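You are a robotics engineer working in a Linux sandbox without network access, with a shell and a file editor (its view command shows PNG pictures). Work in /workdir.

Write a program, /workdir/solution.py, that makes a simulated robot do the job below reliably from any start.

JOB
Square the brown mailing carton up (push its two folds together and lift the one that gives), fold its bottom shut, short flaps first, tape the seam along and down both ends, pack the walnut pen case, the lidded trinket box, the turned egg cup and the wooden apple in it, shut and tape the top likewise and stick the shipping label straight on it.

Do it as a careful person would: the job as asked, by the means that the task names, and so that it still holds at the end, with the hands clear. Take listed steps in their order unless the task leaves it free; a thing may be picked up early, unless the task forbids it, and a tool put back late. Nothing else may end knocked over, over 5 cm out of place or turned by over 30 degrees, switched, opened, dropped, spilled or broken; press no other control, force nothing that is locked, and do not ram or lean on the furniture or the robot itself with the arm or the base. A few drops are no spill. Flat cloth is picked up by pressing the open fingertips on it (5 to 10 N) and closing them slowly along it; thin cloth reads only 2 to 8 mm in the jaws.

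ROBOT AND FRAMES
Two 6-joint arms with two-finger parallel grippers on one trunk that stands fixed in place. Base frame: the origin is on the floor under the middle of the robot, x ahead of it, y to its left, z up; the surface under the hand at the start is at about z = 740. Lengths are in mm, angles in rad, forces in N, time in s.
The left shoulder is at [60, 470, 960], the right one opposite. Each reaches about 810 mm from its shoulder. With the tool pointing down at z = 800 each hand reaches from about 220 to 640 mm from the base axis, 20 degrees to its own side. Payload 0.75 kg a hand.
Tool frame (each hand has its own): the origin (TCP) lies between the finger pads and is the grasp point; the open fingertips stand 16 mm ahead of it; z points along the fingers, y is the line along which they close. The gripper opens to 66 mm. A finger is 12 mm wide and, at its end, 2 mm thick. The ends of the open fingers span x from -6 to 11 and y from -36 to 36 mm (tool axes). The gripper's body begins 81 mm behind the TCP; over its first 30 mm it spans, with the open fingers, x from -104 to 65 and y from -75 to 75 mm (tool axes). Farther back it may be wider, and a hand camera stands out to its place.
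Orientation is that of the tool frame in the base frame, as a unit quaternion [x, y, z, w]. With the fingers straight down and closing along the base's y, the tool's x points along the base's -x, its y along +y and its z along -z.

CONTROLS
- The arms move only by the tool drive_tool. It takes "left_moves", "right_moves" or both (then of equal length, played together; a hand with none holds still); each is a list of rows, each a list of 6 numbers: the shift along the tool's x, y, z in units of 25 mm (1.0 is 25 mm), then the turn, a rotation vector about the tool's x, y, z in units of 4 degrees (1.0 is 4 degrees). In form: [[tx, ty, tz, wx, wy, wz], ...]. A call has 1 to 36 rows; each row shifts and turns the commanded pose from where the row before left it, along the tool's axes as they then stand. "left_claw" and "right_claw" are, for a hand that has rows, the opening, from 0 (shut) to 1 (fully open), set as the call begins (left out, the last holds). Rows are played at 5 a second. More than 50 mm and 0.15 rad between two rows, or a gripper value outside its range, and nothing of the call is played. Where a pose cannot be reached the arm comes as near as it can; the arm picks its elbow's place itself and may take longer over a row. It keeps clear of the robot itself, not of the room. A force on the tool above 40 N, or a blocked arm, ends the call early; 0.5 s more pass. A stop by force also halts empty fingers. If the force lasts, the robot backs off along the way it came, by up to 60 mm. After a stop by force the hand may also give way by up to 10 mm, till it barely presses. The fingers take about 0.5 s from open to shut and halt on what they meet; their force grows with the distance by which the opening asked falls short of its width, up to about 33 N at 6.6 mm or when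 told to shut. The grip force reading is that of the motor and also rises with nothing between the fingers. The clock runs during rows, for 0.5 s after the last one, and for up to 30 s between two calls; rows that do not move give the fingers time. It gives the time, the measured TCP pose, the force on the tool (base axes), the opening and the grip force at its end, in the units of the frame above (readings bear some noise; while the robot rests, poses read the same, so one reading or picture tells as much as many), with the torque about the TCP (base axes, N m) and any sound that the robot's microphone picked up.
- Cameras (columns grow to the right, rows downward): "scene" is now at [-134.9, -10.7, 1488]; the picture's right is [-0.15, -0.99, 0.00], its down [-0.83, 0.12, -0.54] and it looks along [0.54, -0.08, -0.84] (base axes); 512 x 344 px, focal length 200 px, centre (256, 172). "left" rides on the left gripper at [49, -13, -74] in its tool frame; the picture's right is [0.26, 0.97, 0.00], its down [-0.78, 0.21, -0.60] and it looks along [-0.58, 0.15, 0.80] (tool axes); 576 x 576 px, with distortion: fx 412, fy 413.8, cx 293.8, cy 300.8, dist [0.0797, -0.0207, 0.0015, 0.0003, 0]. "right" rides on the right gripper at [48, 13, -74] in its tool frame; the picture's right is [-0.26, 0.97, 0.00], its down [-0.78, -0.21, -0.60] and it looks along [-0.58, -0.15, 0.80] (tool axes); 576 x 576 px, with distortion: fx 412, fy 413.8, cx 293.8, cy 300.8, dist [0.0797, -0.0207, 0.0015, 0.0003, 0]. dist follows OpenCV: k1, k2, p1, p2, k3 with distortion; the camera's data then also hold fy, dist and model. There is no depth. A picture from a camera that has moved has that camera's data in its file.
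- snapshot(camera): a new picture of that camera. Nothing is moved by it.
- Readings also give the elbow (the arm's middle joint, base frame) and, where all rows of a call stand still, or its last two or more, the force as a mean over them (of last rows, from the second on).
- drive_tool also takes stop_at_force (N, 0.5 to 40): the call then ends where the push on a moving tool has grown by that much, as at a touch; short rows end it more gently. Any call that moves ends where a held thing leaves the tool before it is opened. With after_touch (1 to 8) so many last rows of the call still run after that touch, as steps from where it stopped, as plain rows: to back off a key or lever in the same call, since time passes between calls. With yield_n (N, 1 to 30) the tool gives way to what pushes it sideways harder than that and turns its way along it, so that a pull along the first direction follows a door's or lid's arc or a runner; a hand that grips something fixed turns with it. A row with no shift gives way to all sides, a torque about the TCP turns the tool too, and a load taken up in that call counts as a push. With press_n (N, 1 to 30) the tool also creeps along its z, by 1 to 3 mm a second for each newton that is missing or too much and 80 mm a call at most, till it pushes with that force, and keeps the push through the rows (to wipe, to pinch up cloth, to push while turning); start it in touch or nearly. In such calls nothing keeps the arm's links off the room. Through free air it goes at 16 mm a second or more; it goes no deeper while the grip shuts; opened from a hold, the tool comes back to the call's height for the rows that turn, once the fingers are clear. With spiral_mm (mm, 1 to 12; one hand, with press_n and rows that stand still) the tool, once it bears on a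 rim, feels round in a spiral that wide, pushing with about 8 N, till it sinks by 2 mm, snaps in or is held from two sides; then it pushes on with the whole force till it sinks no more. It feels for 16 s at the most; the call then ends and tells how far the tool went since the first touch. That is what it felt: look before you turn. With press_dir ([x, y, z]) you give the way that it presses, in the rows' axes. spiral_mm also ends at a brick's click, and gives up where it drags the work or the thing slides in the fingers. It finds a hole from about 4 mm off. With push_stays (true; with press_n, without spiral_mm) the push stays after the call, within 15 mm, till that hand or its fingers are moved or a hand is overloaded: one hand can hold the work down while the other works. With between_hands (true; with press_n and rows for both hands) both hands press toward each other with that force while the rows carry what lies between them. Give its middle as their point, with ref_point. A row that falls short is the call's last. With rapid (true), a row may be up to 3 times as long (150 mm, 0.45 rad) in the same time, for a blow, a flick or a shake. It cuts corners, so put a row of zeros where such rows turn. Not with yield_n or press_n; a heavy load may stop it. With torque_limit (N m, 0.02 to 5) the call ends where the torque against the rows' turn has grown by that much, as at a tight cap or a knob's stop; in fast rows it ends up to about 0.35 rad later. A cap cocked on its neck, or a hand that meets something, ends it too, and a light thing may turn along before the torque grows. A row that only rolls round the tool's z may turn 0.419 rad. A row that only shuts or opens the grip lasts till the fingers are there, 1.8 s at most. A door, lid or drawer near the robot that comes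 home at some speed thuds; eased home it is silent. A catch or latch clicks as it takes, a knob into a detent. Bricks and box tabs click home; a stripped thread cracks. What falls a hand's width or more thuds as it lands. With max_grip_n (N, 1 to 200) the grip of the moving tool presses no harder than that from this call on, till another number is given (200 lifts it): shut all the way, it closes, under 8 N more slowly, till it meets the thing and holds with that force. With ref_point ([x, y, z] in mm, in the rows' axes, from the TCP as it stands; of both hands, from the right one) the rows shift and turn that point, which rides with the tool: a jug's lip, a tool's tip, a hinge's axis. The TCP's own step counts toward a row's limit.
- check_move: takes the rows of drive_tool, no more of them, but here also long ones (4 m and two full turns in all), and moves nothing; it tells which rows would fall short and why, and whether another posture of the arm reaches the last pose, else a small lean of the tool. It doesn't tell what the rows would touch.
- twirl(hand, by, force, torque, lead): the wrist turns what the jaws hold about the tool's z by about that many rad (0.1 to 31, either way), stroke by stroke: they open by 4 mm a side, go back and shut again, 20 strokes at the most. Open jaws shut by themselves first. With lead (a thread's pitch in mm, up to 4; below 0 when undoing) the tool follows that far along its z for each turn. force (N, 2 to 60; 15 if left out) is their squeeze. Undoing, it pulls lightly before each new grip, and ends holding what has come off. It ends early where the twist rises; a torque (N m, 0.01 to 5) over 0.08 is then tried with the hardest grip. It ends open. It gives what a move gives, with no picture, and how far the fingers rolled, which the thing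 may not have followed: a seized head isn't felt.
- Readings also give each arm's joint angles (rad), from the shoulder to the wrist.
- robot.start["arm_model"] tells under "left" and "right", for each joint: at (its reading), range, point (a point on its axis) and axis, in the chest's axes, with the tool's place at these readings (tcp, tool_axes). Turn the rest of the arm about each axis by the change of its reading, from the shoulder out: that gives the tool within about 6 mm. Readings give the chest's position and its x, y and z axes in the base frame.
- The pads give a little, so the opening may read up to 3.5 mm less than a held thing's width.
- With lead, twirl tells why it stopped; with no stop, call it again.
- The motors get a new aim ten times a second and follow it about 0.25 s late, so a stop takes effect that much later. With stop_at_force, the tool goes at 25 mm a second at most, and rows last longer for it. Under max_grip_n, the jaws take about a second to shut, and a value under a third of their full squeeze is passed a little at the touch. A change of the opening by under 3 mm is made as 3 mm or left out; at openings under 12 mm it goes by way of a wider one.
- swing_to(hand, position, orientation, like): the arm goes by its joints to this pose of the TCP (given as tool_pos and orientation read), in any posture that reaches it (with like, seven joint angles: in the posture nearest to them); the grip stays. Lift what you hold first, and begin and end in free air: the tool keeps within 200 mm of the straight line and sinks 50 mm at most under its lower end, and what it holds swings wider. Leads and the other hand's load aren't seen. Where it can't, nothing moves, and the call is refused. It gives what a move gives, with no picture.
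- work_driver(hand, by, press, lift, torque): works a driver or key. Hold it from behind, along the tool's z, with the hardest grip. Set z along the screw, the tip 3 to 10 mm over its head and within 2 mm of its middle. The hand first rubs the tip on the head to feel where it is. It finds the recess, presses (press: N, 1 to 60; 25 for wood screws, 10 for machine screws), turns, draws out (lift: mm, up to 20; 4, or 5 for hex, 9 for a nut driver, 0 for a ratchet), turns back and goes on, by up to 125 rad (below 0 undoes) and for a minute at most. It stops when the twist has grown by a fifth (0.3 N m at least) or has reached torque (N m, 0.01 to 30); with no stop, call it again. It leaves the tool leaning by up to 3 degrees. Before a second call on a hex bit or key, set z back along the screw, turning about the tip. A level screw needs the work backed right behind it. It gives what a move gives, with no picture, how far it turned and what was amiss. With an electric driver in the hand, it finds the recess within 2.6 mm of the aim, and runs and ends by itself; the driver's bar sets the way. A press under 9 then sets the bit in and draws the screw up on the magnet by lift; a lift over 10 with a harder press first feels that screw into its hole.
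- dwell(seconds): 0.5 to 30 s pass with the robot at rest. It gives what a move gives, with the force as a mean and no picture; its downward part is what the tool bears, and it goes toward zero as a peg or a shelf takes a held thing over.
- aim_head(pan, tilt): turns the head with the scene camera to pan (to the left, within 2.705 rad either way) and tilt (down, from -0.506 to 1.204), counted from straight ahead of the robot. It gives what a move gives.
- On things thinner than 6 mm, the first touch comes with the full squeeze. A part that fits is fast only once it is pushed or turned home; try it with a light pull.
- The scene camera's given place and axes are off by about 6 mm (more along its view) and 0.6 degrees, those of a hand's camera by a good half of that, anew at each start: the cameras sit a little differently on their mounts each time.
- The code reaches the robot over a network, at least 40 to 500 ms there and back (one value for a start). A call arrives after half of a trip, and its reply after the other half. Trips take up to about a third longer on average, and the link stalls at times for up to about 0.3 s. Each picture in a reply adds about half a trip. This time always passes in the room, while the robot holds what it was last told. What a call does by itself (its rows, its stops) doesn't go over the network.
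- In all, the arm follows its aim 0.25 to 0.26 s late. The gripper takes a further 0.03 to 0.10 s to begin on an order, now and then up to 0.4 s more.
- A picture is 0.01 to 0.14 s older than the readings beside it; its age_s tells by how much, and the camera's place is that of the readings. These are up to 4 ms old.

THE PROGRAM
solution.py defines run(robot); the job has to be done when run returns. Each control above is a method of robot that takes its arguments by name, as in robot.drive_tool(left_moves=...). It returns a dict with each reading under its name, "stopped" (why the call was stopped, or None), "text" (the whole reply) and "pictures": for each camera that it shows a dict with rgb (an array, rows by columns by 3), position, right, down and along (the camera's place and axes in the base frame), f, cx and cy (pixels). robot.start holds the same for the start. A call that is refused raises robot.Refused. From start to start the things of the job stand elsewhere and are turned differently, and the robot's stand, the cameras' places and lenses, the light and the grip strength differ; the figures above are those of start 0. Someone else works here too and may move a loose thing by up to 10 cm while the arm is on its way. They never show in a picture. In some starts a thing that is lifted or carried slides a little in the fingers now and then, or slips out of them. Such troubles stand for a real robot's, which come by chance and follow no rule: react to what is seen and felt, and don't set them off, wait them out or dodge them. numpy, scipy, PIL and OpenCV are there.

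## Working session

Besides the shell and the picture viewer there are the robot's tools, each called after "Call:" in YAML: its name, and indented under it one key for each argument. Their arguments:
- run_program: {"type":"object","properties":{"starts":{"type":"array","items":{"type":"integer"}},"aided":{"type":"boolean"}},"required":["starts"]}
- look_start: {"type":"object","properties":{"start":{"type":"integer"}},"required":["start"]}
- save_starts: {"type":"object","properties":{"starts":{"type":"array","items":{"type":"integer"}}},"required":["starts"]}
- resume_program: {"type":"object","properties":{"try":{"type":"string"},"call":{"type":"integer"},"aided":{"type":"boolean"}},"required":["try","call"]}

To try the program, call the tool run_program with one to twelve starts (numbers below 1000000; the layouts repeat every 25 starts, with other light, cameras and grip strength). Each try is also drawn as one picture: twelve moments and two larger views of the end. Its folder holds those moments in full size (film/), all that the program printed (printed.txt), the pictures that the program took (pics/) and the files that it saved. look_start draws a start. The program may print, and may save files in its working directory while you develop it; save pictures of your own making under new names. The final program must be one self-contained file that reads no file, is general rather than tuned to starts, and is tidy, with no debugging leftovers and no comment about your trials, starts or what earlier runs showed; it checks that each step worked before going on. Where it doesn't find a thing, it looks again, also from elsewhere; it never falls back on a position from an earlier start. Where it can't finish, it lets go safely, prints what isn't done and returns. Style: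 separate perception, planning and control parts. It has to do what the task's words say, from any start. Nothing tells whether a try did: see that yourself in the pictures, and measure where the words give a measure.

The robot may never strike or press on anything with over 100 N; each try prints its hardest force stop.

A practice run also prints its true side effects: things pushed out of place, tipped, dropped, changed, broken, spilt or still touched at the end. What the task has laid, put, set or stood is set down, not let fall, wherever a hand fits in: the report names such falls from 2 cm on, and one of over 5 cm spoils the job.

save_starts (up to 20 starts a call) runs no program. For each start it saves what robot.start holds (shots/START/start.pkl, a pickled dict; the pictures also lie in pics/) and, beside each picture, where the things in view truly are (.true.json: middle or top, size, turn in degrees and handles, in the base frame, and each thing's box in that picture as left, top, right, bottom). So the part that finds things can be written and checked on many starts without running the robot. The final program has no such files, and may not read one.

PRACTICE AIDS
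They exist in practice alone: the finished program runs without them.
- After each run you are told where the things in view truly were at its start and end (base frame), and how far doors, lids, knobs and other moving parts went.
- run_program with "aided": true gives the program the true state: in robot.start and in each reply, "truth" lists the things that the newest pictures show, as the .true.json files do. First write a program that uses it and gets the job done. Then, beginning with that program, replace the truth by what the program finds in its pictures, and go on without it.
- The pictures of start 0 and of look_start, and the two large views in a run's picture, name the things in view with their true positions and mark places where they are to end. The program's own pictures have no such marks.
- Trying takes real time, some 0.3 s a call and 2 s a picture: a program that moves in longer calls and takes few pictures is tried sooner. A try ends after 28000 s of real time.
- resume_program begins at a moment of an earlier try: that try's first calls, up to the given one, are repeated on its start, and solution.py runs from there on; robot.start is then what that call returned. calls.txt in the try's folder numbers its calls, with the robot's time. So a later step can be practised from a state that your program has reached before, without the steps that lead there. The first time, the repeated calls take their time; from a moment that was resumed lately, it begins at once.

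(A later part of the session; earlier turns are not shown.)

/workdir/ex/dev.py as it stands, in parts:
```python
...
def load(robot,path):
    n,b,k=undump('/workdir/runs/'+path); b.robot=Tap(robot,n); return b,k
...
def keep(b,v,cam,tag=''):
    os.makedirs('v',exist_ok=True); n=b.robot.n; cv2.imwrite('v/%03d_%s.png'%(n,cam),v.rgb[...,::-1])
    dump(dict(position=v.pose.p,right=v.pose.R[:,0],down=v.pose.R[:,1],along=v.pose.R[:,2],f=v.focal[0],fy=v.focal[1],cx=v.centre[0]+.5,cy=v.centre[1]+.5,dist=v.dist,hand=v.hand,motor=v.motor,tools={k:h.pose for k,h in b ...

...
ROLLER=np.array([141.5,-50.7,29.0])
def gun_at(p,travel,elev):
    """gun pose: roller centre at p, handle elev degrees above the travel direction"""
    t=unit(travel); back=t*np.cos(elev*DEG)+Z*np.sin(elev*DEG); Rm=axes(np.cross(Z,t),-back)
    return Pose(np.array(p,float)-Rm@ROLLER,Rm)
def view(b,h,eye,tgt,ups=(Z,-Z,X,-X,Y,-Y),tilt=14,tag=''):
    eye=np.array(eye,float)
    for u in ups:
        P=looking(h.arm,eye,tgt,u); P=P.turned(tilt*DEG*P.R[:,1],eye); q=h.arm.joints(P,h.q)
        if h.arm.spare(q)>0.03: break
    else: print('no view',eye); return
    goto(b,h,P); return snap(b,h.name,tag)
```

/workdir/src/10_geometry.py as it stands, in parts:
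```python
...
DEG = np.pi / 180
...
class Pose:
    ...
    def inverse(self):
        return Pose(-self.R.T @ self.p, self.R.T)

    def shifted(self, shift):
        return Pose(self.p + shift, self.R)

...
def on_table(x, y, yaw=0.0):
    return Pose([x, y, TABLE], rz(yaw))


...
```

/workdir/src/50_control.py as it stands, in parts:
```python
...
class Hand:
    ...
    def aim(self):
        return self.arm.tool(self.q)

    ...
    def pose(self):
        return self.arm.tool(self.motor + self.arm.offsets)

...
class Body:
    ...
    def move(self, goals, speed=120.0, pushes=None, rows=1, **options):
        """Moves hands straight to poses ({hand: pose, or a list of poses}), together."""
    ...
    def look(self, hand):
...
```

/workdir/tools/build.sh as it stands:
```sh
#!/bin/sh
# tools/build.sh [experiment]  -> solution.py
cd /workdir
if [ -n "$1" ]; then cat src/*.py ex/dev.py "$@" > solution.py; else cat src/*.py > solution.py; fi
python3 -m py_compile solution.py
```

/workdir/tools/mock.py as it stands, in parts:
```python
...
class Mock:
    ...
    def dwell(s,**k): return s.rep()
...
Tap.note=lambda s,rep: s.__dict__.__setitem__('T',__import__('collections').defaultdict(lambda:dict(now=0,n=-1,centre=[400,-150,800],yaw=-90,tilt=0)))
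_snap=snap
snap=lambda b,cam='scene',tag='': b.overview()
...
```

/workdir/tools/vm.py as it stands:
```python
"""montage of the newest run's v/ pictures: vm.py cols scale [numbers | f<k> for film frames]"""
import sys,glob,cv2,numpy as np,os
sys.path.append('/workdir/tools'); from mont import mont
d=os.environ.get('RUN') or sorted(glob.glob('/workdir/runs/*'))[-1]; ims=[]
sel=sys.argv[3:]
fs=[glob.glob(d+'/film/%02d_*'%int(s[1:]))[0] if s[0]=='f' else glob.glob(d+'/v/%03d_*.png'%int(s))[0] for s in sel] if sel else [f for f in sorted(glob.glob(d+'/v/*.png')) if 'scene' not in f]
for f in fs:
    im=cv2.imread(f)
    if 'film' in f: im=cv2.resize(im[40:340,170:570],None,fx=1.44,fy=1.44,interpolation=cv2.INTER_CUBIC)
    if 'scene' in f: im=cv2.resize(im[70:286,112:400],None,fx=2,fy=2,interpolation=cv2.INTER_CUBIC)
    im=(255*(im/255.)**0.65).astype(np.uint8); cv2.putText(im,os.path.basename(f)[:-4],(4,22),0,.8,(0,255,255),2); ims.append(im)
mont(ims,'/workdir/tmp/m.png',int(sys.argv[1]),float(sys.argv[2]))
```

Call:
resume_program:
  try: "021_start4"
  call: 62
  aided: true

```text
start 4: the program ran to its end; ended at 168 s after 24 calls; force stops 0; side effects: tape gun is still touched; picture: runs/022_start4/film.png
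truly, at the start (base frame, mm): brown mailing carton middle [405.0, -150.0, 742.0], turned -90.0 degrees; walnut pen case middle [667.0, -227.0, 753.0], turned -71.0 degrees; brown mailing carton inside top [360.0, -150.0, 813.0], turned -90.0 degrees; lidded trinket box middle [514.0, 12.0, 761.0], turned -66.0 degrees; turned egg cup middle [420.0, 12.0, 761.0], turned 89.0 degrees; wooden apple middle [360.0, 170.0, 760.0], turned -154.0 degrees; shipping label middle [598.0, 80.0, 815.0], turned -90.0 degrees; brown mailing carton front bottom flap middle [319.0, -150.0, 742.0], turned to 0.0 degrees (shut 90.0, open 0.0); brown mailing carton back bottom flap middle [319.0, -290.0, 751.0], turned to 0.0 degrees (shut 90.0, open 0.0); brown mailing carton back wall middle [405.0, -290.0, 751.0], turned to 178.0 degrees (shut 90.0, open 0.0); brown mailing carton left bottom flap middle [323.0, -115.0, 748.0], turned to 0.0 degrees (shut 90.0, open 0.0); brown mailing carton left wall middle [405.0, -115.0, 748.0], turned to 2.0 degrees (shut 90.0, open 0.0); brown mailing carton front top flap middle [491.0, -150.0, 742.0], turned to 0.0 degrees (shut 90.0, open 0.0); brown mailing carton back top flap middle [491.0, -290.0, 751.0], turned to 0.0 degrees (shut 90.0, open 0.0); brown mailing carton left top flap middle [487.0, -115.0, 748.0], turned to 0.0 degrees (shut 90.0, open 0.0); red tape gun middle [434.0, -526.0, 769.0], turned 10.0 degrees
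truly, at the end (base frame, mm): walnut pen case middle [667.0, -227.0, 753.0], turned -71.0 degrees; brown mailing carton inside top [360.0, -150.0, 813.0], turned -90.0 degrees; lidded trinket box middle [514.0, 12.0, 761.0], turned -66.0 degrees; wooden apple middle [360.0, 170.0, 760.0], turned -154.0 degrees; shipping label middle [598.0, 80.0, 815.0], turned -90.0 degrees; brown mailing carton left wall middle [405.0, -115.0, 748.0], turned to 2.0 degrees (shut 90.0, open 0.0); red tape gun middle [365.0, -254.0, 954.0], turned -6.0 degrees; brown mailing carton left top flap middle [487.0, -115.0, 748.0], turned to 0.0 degrees (shut 90.0, open 0.0); brown mailing carton front top flap middle [491.0, -150.0, 742.0], turned to 0.0 degrees (shut 90.0, open 0.0); brown mailing carton left bottom flap middle [323.0, -115.0, 748.0], turned to 0.0 degrees (shut 90.0, open 0.0); brown mailing carton front bottom flap middle [319.0, -150.0, 742.0], turned to 0.0 degrees (shut 90.0, open 0.0); brown mailing carton back wall middle [405.0, -290.0, 751.0], turned to 178.0 degrees (shut 90.0, open 0.0); brown mailing carton back top flap middle [491.0, -290.0, 750.0], turned to 0.5 degrees (shut 90.0, open 0.0); brown mailing carton back bottom flap middle [319.0, -290.0, 751.0], turned to 0.0 degrees (shut 90.0, open 0.0); label feeder middle [631.0, 80.0, 777.0], turned -90.0 degrees; leaflet middle [819.0, -220.0, 873.0], turned -90.0 degrees
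truly, parts that move: brown mailing carton front bottom flap turns from 90 (shut) to 0 (open) degrees: 0 at the start, 0 to 0 on the way, 0 at the end; brown mailing carton back bottom flap turns from 90 (shut) to 0 (open) degrees: 0 at the start, 0 to 0 on the way, 0 at the end; brown mailing carton back wall turns from 90 (shut) to 0 (open) degrees: 178 at the start, 178 to 178 on the way, 178 at the end; brown mailing carton left bottom flap turns from 90 (shut) to 0 (open) degrees: 0 at the start, 0 to 0 on the way, 0 at the end; brown mailing carton left wall turns from 90 (shut) to 0 (open) degrees: 2 at the start, 2 to 2 on the way, 2 at the end; brown mailing carton front top flap turns from 90 (shut) to 0 (open) degrees: 0 at the start, 0 to 0 on the way, 0 at the end; brown mailing carton back top flap turns from 90 (shut) to 0 (open) degrees: 0 at the start, 0 to 0.5 on the way, 0.5 at the end; brown mailing carton left top flap turns from 90 (shut) to 0 (open) degrees: 0 at the start, 0 to 0 on the way, 0 at the end
65 snap left  bbf=0 btf=0 bw=178 fbf=0 ftf=0 lbf=0 ltf=0 lw=2 rbf=-0 ('red tape gun', [385.0, -255.0, 910.0], -2.0, 90)
66 snap left  bbf=0 btf=0 bw=178 fbf=0 ftf=0 lbf=0 ltf=0 lw=2 rbf=-0 ('red tape gun', [385.0, -255.0, 910.0], -2.0, 90)
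     centre in tool [-44.1  17.1   8.4] 21.7 [ 2.6 -0.2 -7.5] [0.9 2.8 0.5] roller [ 486.1 -250.1  794.9] ['red tape gun']
72 snap left  bbf=0 bw=178 fbf=0 ftf=0 lbf=0 ltf=0 lw=2 rbf=-0 rw=2 ('red tape gun', [386.0, -255.0, 881.0], -2.0, 90)
     centre in tool [-45.   16.3   9.2] 21.7 [ 1.  -0.7 -2.1] [-0.8  2.9  0.3] roller [ 488.7 -250.6  768.8] ['red tape gun']
74 snap left  bbf=0 bw=178 fbf=-0 ftf=0 lbf=0 ltf=0 lw=2 rbf=-0 rw=2 ('red tape gun', [389.0, -254.0, 877.0], -2.0, 90)
     centre in tool [-45.   17.    9.5] 21.7 [-1.7 -0.4 -0.9] [-0.8  0.9  0.1] roller [ 494.2 -249.7  766.9] ['red tape gun']
76 snap left  bbf=0 bw=178 fbf=-0 ftf=0 lbf=0 ltf=0 lw=2 rbf=-0 rw=2 ('red tape gun', [390.0, -253.0, 871.0], -1.0, 90)
     centre in tool [-44.2  17.5   8.6] 21.7 [-1.4  0.3  3.1] [-0.8 -4.2  0.1] roller [ 501.3 -247.6  765. ] ['red tape gun']
78 snap left  bbf=0 bw=178 fbf=-0 ftf=0 lbf=0 ltf=0 lw=2 rbf=-0 rw=2 ('red tape gun', [361.0, -254.0, 872.0], -2.0, 90)
     centre in tool [-44.2  17.5   8.5] 21.7 [ 1.9  0.5 -2.3] [-0.7 -3.   0.4] roller [ 471.4 -249.1  765. ] ['red tape gun']
80 snap left  bbf=0 btf=0 bw=178 fbf=0 ftf=0 lbf=0 ltf=0 lw=2 rbf=-0 ('red tape gun', [303.0, -251.0, 870.0], -2.0, 90)
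     centre in tool [-44.7  17.4   8.8] 21.7 [ 2.2 -0.8  2.8] [-0.4 -5.6  0.8] roller [ 414.2 -247.2  764.5] ['red tape gun']
checkpoint laid call 80
82 snap left  bbf=0 btf=0 bw=178 fbf=0 ftf=0 lbf=0 ltf=0 lw=2 rbf=-0 ('red tape gun', [360.0, -252.0, 904.0], -2.0, 89)
     centre in tool [-44.5  17.5   8.5] 21.7 [-1.4 -1.   2.4] [-0.2 -5.2 -0.6] roller [ 420.  -246.4  765.9] ['red tape gun']
84 snap left  bbf=0 btf=0 bw=178 fbf=0 ftf=0 lbf=0 ltf=0 lw=2 rw=2 ('red tape gun', [393.0, -252.0, 913.0], -2.0, 89)
     centre in tool [-44.7  17.5   8.9] 21.7 [-0.8 -1.4  5.8] [ 0.5 -5.1 -0.2] roller [ 418.5 -245.   767. ] ['red tape gun']
86 snap left  bbf=0 btf=0 bw=178 fbf=0 ftf=0 lbf=0 ltf=0 lw=2 rw=2 ('red tape gun', [365.0, -254.0, 954.0], -6.0, 88)
     centre in tool [-44.7  17.5   8.5] 21.7 [ 3.9 -0.4 -7. ] [1.  2.1 0.5] roller [ 377.9 -249.4  806.9] ['red tape gun']
```

```bash
cd /workdir && python3 tools/vm.py 3 0.75; python3 - <<'E'
import json,glob
d=json.load(open(glob.glob('/workdir/shots/4/pics/*scene.true.json')[0]))
for k,v in d.items():
    if isinstance(v,list):
        for t in v:
            if isinstance(t,dict) and ('gun' in t['name'] or 'label' in t['name']): print(t)
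E
```

```text
{'name': 'shipping label', 'centre': [598.0, 80.0, 815.0], 'size': [60.0, 100.0, 0.0], 'yaw': -90.0, 'tilt': 0, 'foot_top_z': [814.0, 816.0], 'box': [183, 189, 197, 201]}
{'name': 'red tape gun', 'centre': [434.0, -526.0, 769.0], 'size': [307.0, 125.0, 58.0], 'yaw': 10.0, 'tilt': 0, 'foot_top_z': [740.0, 798.0], 'handles': [[345.0, -559.0, 769.0]], 'box': [298, 170, 342, 217]}
```

View /workdir/tmp/m.png

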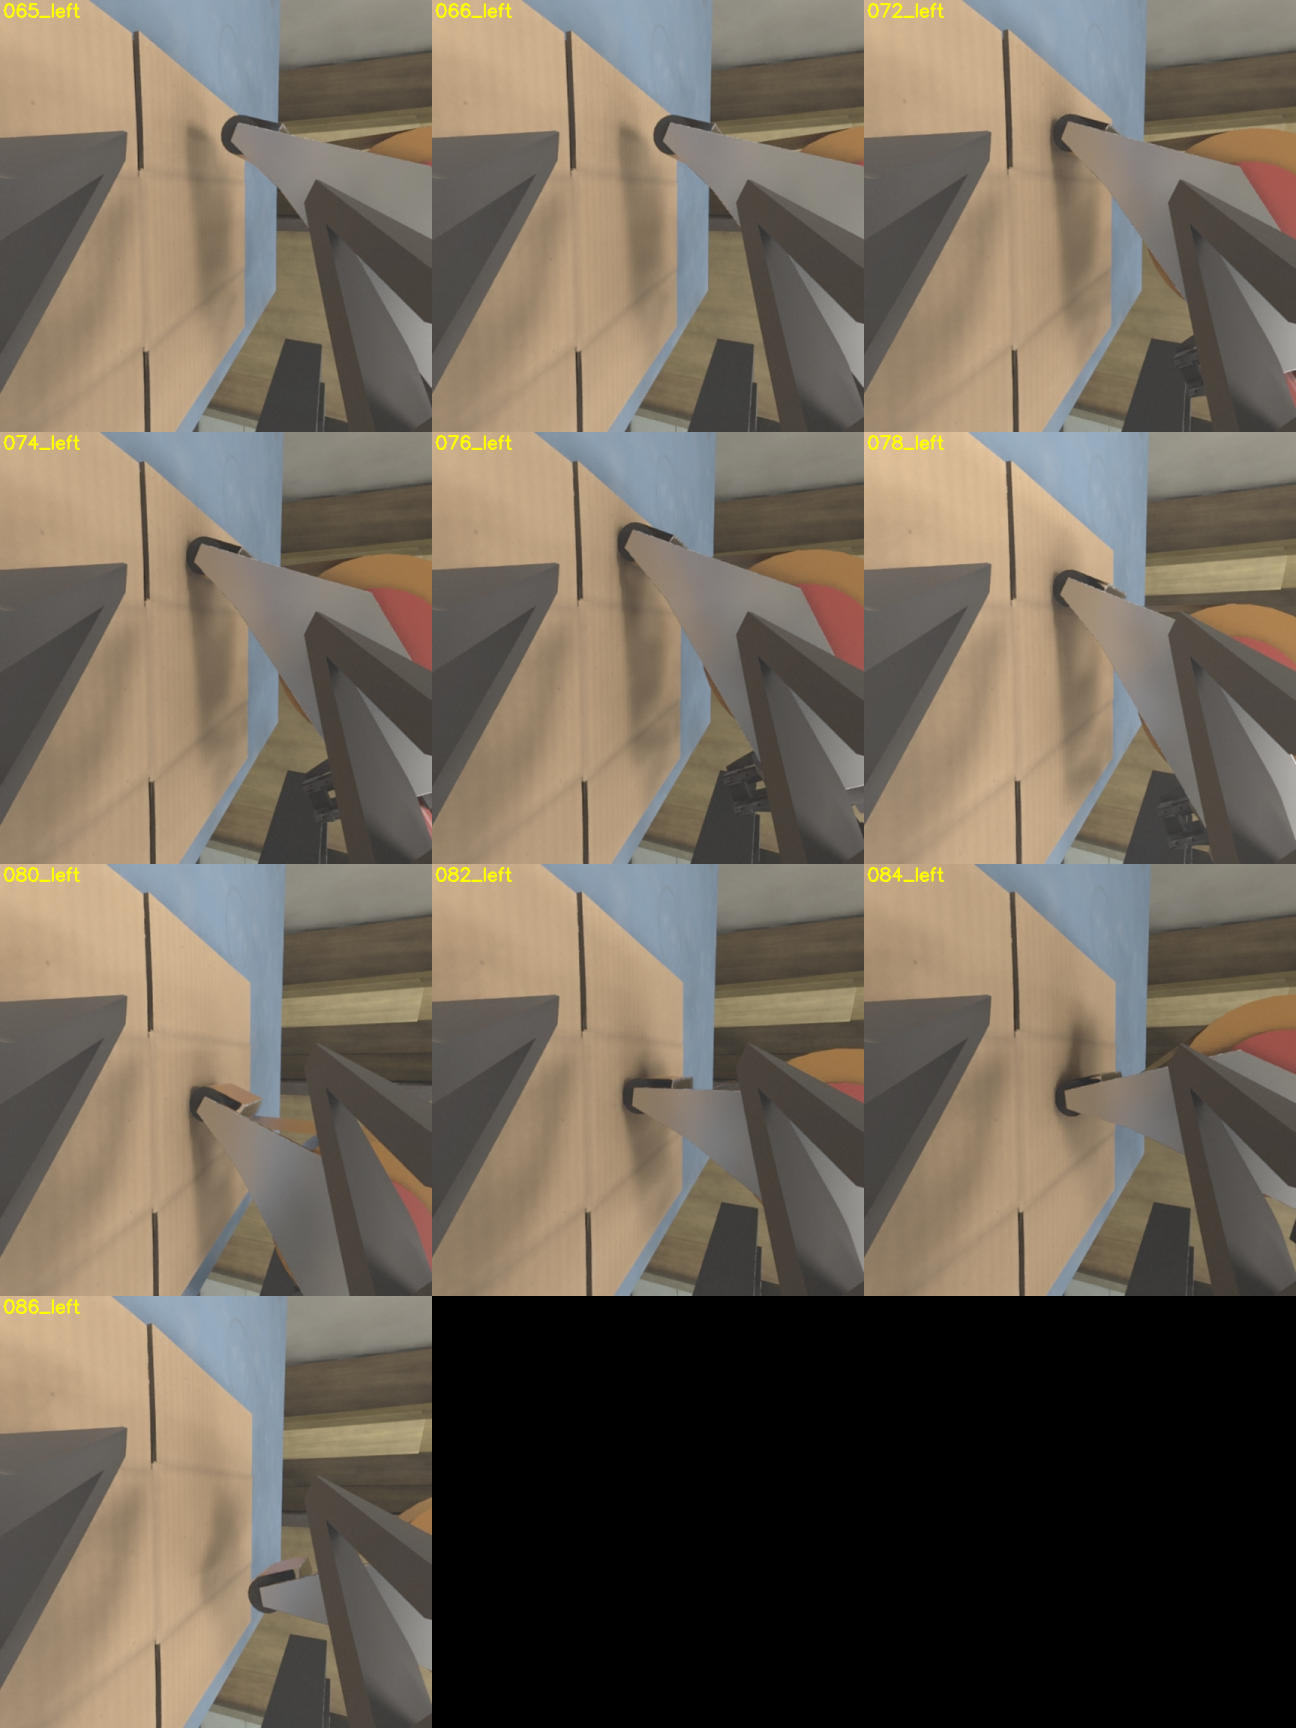

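```bash
cd /workdir && python3 - <<'E'
import cv2,numpy as np,glob
def crop(f,x0,y0,x1,y1,k=3):
    im=cv2.imread(f)[y0:y1,x0:x1]; im=(255*(im/255.)**0.6).astype(np.uint8); return cv2.resize(im,None,fx=k,fy=k,interpolation=cv2.INTER_CUBIC)
a=crop('runs/021_start4/v/062_left.png',210,300,430,460,2.5)
b=crop('runs/022_start4/v/080_left.png',230,260,450,420,2.5)
cv2.imwrite('tmp/m.png',np.hstack([a,b]))
E
ls runs/*/v runs/*/pics | head -0; ls tmp; cat runs/022_start4/calls.txt | tail -12
```

```text
a.py
b.py
c.py
cal2.py
d.py
fing.py
fits.pkl
layouts.pkl
m.png
m2.png
m3.png
mock
75 154.2 s drive_tool
76 154.4 s snapshot
77 156.6 s drive_tool
78 156.8 s snapshot
79 159.4 s drive_tool
80 159.6 s snapshot
81 162.8 s drive_tool
82 163.0 s snapshot
83 165.2 s drive_tool
84 165.4 s snapshot
85 168.0 s drive_tool
86 168.2 s snapshot
```

View /workdir/tmp/m.png

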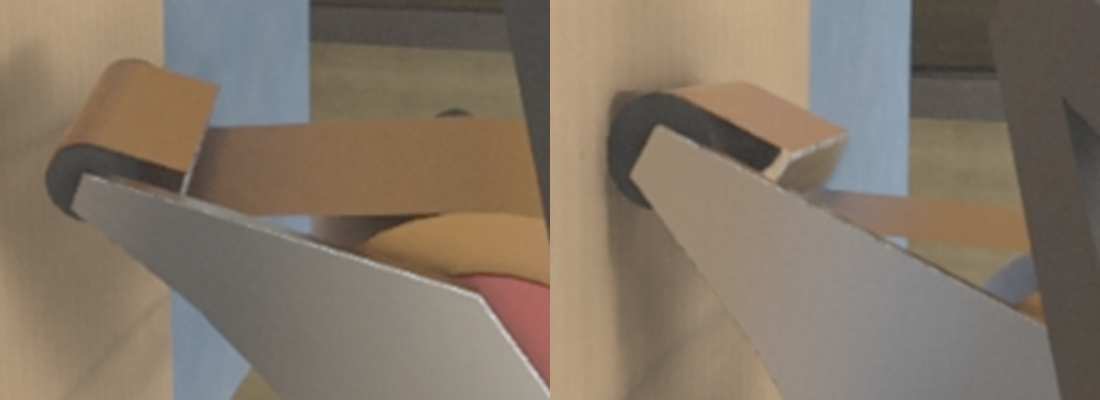

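```bash
cd /workdir && cat > ex/e9.py <<'E'
def run(robot):
    b,k=load(robot,'022_start4/ck_laid.pkl'); c=k['c']; L,R=b.left,b.right
    W=c@on_table(405,-150,-90*DEG).inverse(); grip=k['grip']; g=grip.inverse()
    def gun(tag=''):
        keep(b,b.look(L),'left'); t=b.robot.T['red tape gun']; print(b.robot.n,tag,'c',R.pose.inverse()(W(t['centre'])),R.gap,R.force,np.array(b.reply['right_ft_torque'])*10,'roller',(R.pose@g)(ROLLER),t['yaw'],t['tilt'],[n for n in b.robot.T if 'tape' in n and 'gun' not in n])
    T=lambda p,e: gun_at(p,-X,e)@grip
    b.move({R:T([400,-250,790],60)},40); b.move({R:T([450,-250,775],60)},40);  b.move({R:T([450,-250,750],60)},20)
    b.move({R:T([450,-250,750],60)},20,rows=5,pushes={R:-8*Z}); b.robot.dwell(seconds=2); gun('hard')
    b.move({R:T([400,-250,750],60)},20); gun('hard')
    b.move({R:T([400,-250,790],90)},40,pushes={R:0*Z}); b.move({R:T([450,-250,775],90)},40);  b.move({R:T([450,-250,760],90)},20)
    b.move({R:T([450,-250,760],90)},20,rows=5,pushes={R:-18*Z}); b.robot.dwell(seconds=2); gun('steep')
    b.move({R:T([400,-250,760],90)},20); gun('steep')
    b.move({R:T([400,-250,762],125)},40,pushes={R:-6*Z}); gun('over')
    b.move({R:T([450,-250,762],125)},20); gun('fwd')
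    b.move({R:T([450,-250,810],90)},40,pushes={R:0*Z}); gun('up')
E
tools/build.sh ex/e9.py && python3 tools/mock.py | tail -1
```

```text
Traceback (most recent call last):
  File "/workdir/tools/mock.py", line 49, in <module>
    m=Mock(); run(m); print('mock ok, time',m.t)
              ~~~^^^
  File "<string>", line 834, in run
  File "<string>", line 831, in gun
  File "<string>", line 808, in keep
  File "<string>", line 768, in dump
AttributeError: Can't get local object '<lambda>.<locals>.<lambda>'
```

Call:
resume_program:
  try: "022_start4"
  call: 80
  aided: true

```text
start 4: the program ran to its end; ended at 207 s after 22 calls; force stops 0; side effects: tape gun is still touched; picture: runs/023_start4/film.png
truly, at the start (base frame, mm): brown mailing carton middle [405.0, -150.0, 742.0], turned -90.0 degrees; walnut pen case middle [667.0, -227.0, 753.0], turned -71.0 degrees; brown mailing carton inside top [360.0, -150.0, 813.0], turned -90.0 degrees; lidded trinket box middle [514.0, 12.0, 761.0], turned -66.0 degrees; turned egg cup middle [420.0, 12.0, 761.0], turned 89.0 degrees; wooden apple middle [360.0, 170.0, 760.0], turned -154.0 degrees; shipping label middle [598.0, 80.0, 815.0], turned -90.0 degrees; brown mailing carton front bottom flap middle [319.0, -150.0, 742.0], turned to 0.0 degrees (shut 90.0, open 0.0); brown mailing carton back bottom flap middle [319.0, -290.0, 751.0], turned to 0.0 degrees (shut 90.0, open 0.0); brown mailing carton back wall middle [405.0, -290.0, 751.0], turned to 178.0 degrees (shut 90.0, open 0.0); brown mailing carton left bottom flap middle [323.0, -115.0, 748.0], turned to 0.0 degrees (shut 90.0, open 0.0); brown mailing carton left wall middle [405.0, -115.0, 748.0], turned to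 2.0 degrees (shut 90.0, open 0.0); brown mailing carton front top flap middle [491.0, -150.0, 742.0], turned to 0.0 degrees (shut 90.0, open 0.0); brown mailing carton back top flap middle [491.0, -290.0, 751.0], turned to 0.0 degrees (shut 90.0, open 0.0); brown mailing carton left top flap middle [487.0, -115.0, 748.0], turned to 0.0 degrees (shut 90.0, open 0.0); red tape gun middle [434.0, -526.0, 769.0], turned 10.0 degrees
truly, at the end (base frame, mm): walnut pen case middle [667.0, -227.0, 753.0], turned -71.0 degrees; brown mailing carton inside top [360.0, -150.0, 813.0], turned -90.0 degrees; lidded trinket box middle [514.0, 12.0, 761.0], turned -66.0 degrees; wooden apple middle [360.0, 170.0, 760.0], turned -154.0 degrees; shipping label middle [598.0, 80.0, 815.0], turned -90.0 degrees; red tape gun middle [490.0, -258.0, 952.0], turned -98.0 degrees; brown mailing carton left wall middle [405.0, -115.0, 748.0], turned to 2.0 degrees (shut 90.0, open 0.0); brown mailing carton left top flap middle [487.0, -115.0, 748.0], turned to 0.0 degrees (shut 90.0, open 0.0); brown mailing carton front top flap middle [491.0, -150.0, 742.0], turned to 0.1 degrees (shut 90.0, open 0.0); brown mailing carton left bottom flap middle [322.0, -115.0, 748.0], turned to 0.0 degrees (shut 90.0, open 0.0); brown mailing carton front bottom flap middle [319.0, -150.0, 742.0], turned to 0.0 degrees (shut 90.0, open 0.0); brown mailing carton back wall middle [405.0, -290.0, 751.0], turned to 178.0 degrees (shut 90.0, open 0.0); brown mailing carton back top flap middle [491.0, -290.0, 750.0], turned to 0.4 degrees (shut 90.0, open 0.0); brown mailing carton back bottom flap middle [318.0, -290.0, 751.0], turned to 0.0 degrees (shut 90.0, open 0.0); label feeder middle [631.0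, 80.0, 777.0], turned -90.0 degrees; leaflet middle [819.0, -220.0, 873.0], turned -90.0 degrees
truly, parts that move: brown mailing carton front bottom flap turns from 90 (shut) to 0 (open) degrees: 0 at the start, 0 to 0 on the way, 0 at the end; brown mailing carton back bottom flap turns from 90 (shut) to 0 (open) degrees: 0 at the start, 0 to 0 on the way, 0 at the end; brown mailing carton back wall turns from 90 (shut) to 0 (open) degrees: 178 at the start, 178 to 178 on the way, 178 at the end; brown mailing carton left bottom flap turns from 90 (shut) to 0 (open) degrees: 0 at the start, 0 to 0 on the way, 0 at the end; brown mailing carton left wall turns from 90 (shut) to 0 (open) degrees: 2 at the start, 2 to 2 on the way, 2 at the end; brown mailing carton front top flap turns from 90 (shut) to 0 (open) degrees: 0 at the start, 0 to 0.1 on the way, 0.1 at the end; brown mailing carton back top flap turns from 90 (shut) to 0 (open) degrees: 0 at the start, 0 to 0.5 on the way, 0.4 at the end; brown mailing carton left top flap turns from 90 (shut) to 0 (open) degrees: 0 at the start, 0 to 0 on the way, 0 at the end
86 hard c [-39.7  17.2   5.8] 22.0 [-1.   0.2 10.5] [ 1.3 -6.3  0.3] roller [ 463.  -244.5  761.9] -7.0 87 []
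88 hard c [-39.   17.5   6.1] 22.0 [ 2.4 -0.3  3.8] [ 0.4 -6.6  0.5] roller [ 417.1 -248.8  761.5] -8.0 86 []
94 steep c [-40.3  17.5   6.6] 21.7 [ 2.3  1.  14. ] [1.8 3.7 0.9] roller [ 446.8 -248.   763.4] -113.0 86 []
96 steep c [-40.6  16.8   6.3] 21.7 [3.7 0.2 7.8] [-0.3  3.7  0.8] roller [ 397.  -251.7  763.3] -107.0 85 []
98 over c [-40.2  16.1   2.4] 22.0 [-4.9 -0.4 -0.6] [-0.3  0.8 -0.7] roller [ 396.5 -250.2  757.8] -164.0 81 []
100 fwd c [-40.7  15.3   2.2] 22.0 [-5.8 -0.5 -0.6] [ 0.3  1.1 -1.1] roller [ 445.4 -250.2  757.8] -165.0 82 []
102 up c [-39.8  16.6   3.4] 22.0 [ 4.3  0.7 -6. ] [0.5 1.  0.9] roller [ 448.  -248.1  808. ] -99.0 82 []
```

```bash
cd /workdir && python3 tools/vm.py 4 0.5
```

```text
(no output)
```

View /workdir/tmp/m.png

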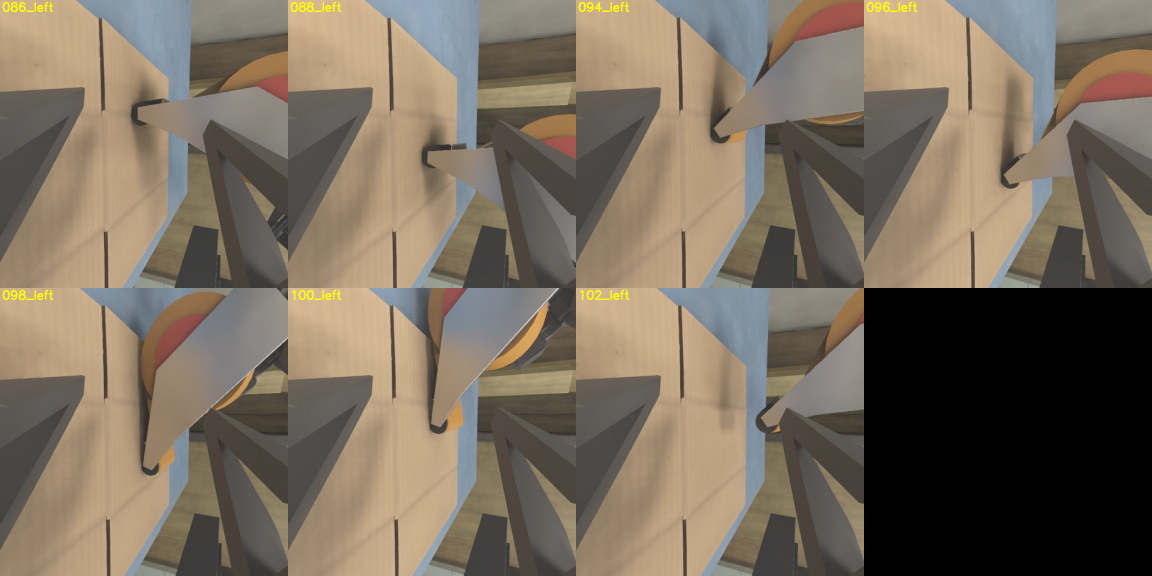

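```bash
cd /workdir && sed -i 's/^_snap=snap/keep=lambda *a,**k:None\n_snap=snap/' tools/mock.py && cat > ex/e9.py <<'E'
def run(robot):
    b,k=load(robot,'022_start4/ck_laid.pkl'); c=k['c']; L,R=b.left,b.right
    W=c@on_table(405,-150,-90*DEG).inverse(); grip=k['grip']; g=grip.inverse()
    def gun(tag=''):
        keep(b,b.look(L),'left'); t=b.robot.T['red tape gun']; print(b.robot.n,tag,'c',R.pose.inverse()(W(t['centre'])),R.gap,R.force,np.array(b.reply['right_ft_torque'])*10,'roller',(R.pose@g)(ROLLER),t['yaw'],t['tilt'],[n for n in b.robot.T if 'tape' in n and 'gun' not in n])
    T=lambda p,e: gun_at(p,-X,e)@grip
    b.move({R:T([400,-250,800],50)},40); b.move({L:L.aim.shifted([0,110,60])}); view(b,L,[420,70,930],[380,-120,750],tilt=-8)
    b.move({R:T([412,-113,780],50)},80);  b.move({R:T([412,-113,750],50)},20)
    b.move({R:T([412,-113,750],50)},20,rows=5,pushes={R:-4*Z}); b.robot.dwell(seconds=1); gun('hard')
    b.move({R:T([370,-113,750],50)},20); gun('hard')
    b.move({R:T([370,-113,790],50)},40,pushes={R:0*Z}); gun('up')
    b.move({R:T([560,-150,790],50)},80); b.move({R:T([560,-150,740],50)},20); b.move({R:T([520,-150,745],50)},20);  b.move({R:T([490,-150,750],50)},20); gun('table')
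    b.move({R:T([490,-150,810],50)},40); gun('up')
E
tools/build.sh ex/e9.py && python3 tools/mock.py | tail -1
```

```text
mock ok, time 32.5
```

Call:
resume_program:
  try: "022_start4"
  call: 80
  aided: true

```text
start 4: the program ran to its end; ended at 201 s after 20 calls; force stops 0; side effects: tape gun is still touched; picture: runs/024_start4/film.png
truly, at the start (base frame, mm): brown mailing carton middle [405.0, -150.0, 742.0], turned -90.0 degrees; walnut pen case middle [667.0, -227.0, 753.0], turned -71.0 degrees; brown mailing carton inside top [360.0, -150.0, 813.0], turned -90.0 degrees; lidded trinket box middle [514.0, 12.0, 761.0], turned -66.0 degrees; turned egg cup middle [420.0, 12.0, 761.0], turned 89.0 degrees; wooden apple middle [360.0, 170.0, 760.0], turned -154.0 degrees; shipping label middle [598.0, 80.0, 815.0], turned -90.0 degrees; brown mailing carton front bottom flap middle [319.0, -150.0, 742.0], turned to 0.0 degrees (shut 90.0, open 0.0); brown mailing carton back bottom flap middle [319.0, -290.0, 751.0], turned to 0.0 degrees (shut 90.0, open 0.0); brown mailing carton back wall middle [405.0, -290.0, 751.0], turned to 178.0 degrees (shut 90.0, open 0.0); brown mailing carton left bottom flap middle [323.0, -115.0, 748.0], turned to 0.0 degrees (shut 90.0, open 0.0); brown mailing carton left wall middle [405.0, -115.0, 748.0], turned to 2.0 degrees (shut 90.0, open 0.0); brown mailing carton front top flap middle [491.0, -150.0, 742.0], turned to 0.0 degrees (shut 90.0, open 0.0); brown mailing carton back top flap middle [491.0, -290.0, 751.0], turned to 0.0 degrees (shut 90.0, open 0.0); brown mailing carton left top flap middle [487.0, -115.0, 748.0], turned to 0.0 degrees (shut 90.0, open 0.0);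 red tape gun middle [434.0, -526.0, 769.0], turned 10.0 degrees
truly, at the end (base frame, mm): brown mailing carton middle [350.0, -164.0, 742.0], turned -86.0 degrees; walnut pen case middle [667.0, -227.0, 753.0], turned -71.0 degrees; brown mailing carton inside top [305.0, -167.0, 813.0], turned -86.0 degrees; lidded trinket box middle [514.0, 12.0, 761.0], turned -66.0 degrees; turned egg cup middle [421.0, 22.0, 761.0], turned 86.0 degrees; wooden apple middle [360.0, 170.0, 760.0], turned -154.0 degrees; shipping label middle [598.0, 80.0, 815.0], turned -90.0 degrees; red tape gun middle [428.0, -157.0, 949.0], turned -7.0 degrees; brown mailing carton left top flap middle [430.0, -123.0, 748.0], turned to 0.0 degrees (shut 90.0, open 0.0); brown mailing carton left wall middle [347.0, -129.0, 748.0], turned to 2.0 degrees (shut 90.0, open 0.0); brown mailing carton front top flap middle [436.0, -157.0, 742.0], turned to 0.0 degrees (shut 90.0, open 0.0); brown mailing carton left bottom flap middle [265.0, -135.0, 748.0], turned to 0.0 degrees (shut 90.0, open 0.0); brown mailing carton front bottom flap middle [264.0, -170.0, 742.0], turned to 0.0 degrees (shut 90.0, open 0.0); label feeder middle [631.0, 80.0, 777.0], turned -90.0 degrees; brown mailing carton back wall middle [360.0, -303.0, 751.0], turned to 178.0 degrees (shut 90.0, open 0.0); brown mailing carton back top flap middle [446.0, -297.0, 750.0], turned to 0.5 degrees (shut 90.0, open 0.0)
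truly, parts that move: brown mailing carton front bottom flap turns from 90 (shut) to 0 (open) degrees: 0 at the start, 0 to 0 on the way, 0 at the end; brown mailing carton back bottom flap turns from 90 (shut) to 0 (open) degrees: 0 at the start, 0 to 0 on the way, 0 at the end; brown mailing carton back wall turns from 90 (shut) to 0 (open) degrees: 178 at the start, 178 to 178 on the way, 178 at the end; brown mailing carton left bottom flap turns from 90 (shut) to 0 (open) degrees: 0 at the start, 0 to 0 on the way, 0 at the end; brown mailing carton left wall turns from 90 (shut) to 0 (open) degrees: 2 at the start, 2 to 2 on the way, 2 at the end; brown mailing carton front top flap turns from 90 (shut) to 0 (open) degrees: 0 at the start, 0 to 0 on the way, 0 at the end; brown mailing carton back top flap turns from 90 (shut) to 0 (open) degrees: 0 at the start, 0 to 0.5 on the way, 0.5 at the end; brown mailing carton left top flap turns from 90 (shut) to 0 (open) degrees: 0 at the start, 0 to 0 on the way, 0 at the end
84 snap left  bbf=0 bw=178 fbf=0 ftf=0 lbf=0 ltf=0 lw=2 rbf=-0 ('c', [405.0, -150.0, 742.0], -90.0, 0) ('red tape gun', [338.0, -255.0, 940.0], -7.0, 87)
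89 hard c [-40.5  17.2   6. ] 21.7 [-2.1 -1.1  6.3] [-0.4 -5.9 -0.1] roller [ 420.7 -108.2  760.1] -5.0 87 []
91 hard c [-40.2  17.5   5.1] 21.7 [ 3.   2.6 -0.4] [-0.3 -4.5  0.2] roller [ 383.2 -109.6  760.1] -6.0 87 []
93 up c [-40.6  17.8   5.3] 21.7 [ 0.6  0.  -7.1] [1.5 2.6 0.1] roller [ 368.4 -113.3  786.5] -8.0 86 []
98 table c [-40.8  17.7   5.7] 21.7 [ 3.   1.4 -5.6] [-0.5  0.6  0.3] roller [ 491.8 -149.6  750.2] -7.0 87 []
100 up c [-40.3  17.9   5.4] 21.7 [ 0.6  0.9 -7.2] [1.3 2.4 0.5] roller [ 486.7 -150.2  805.7] -8.0 86 []
```

```bash
cd /workdir && python3 tools/vm.py 3 0.55
```

```text
(no output)
```

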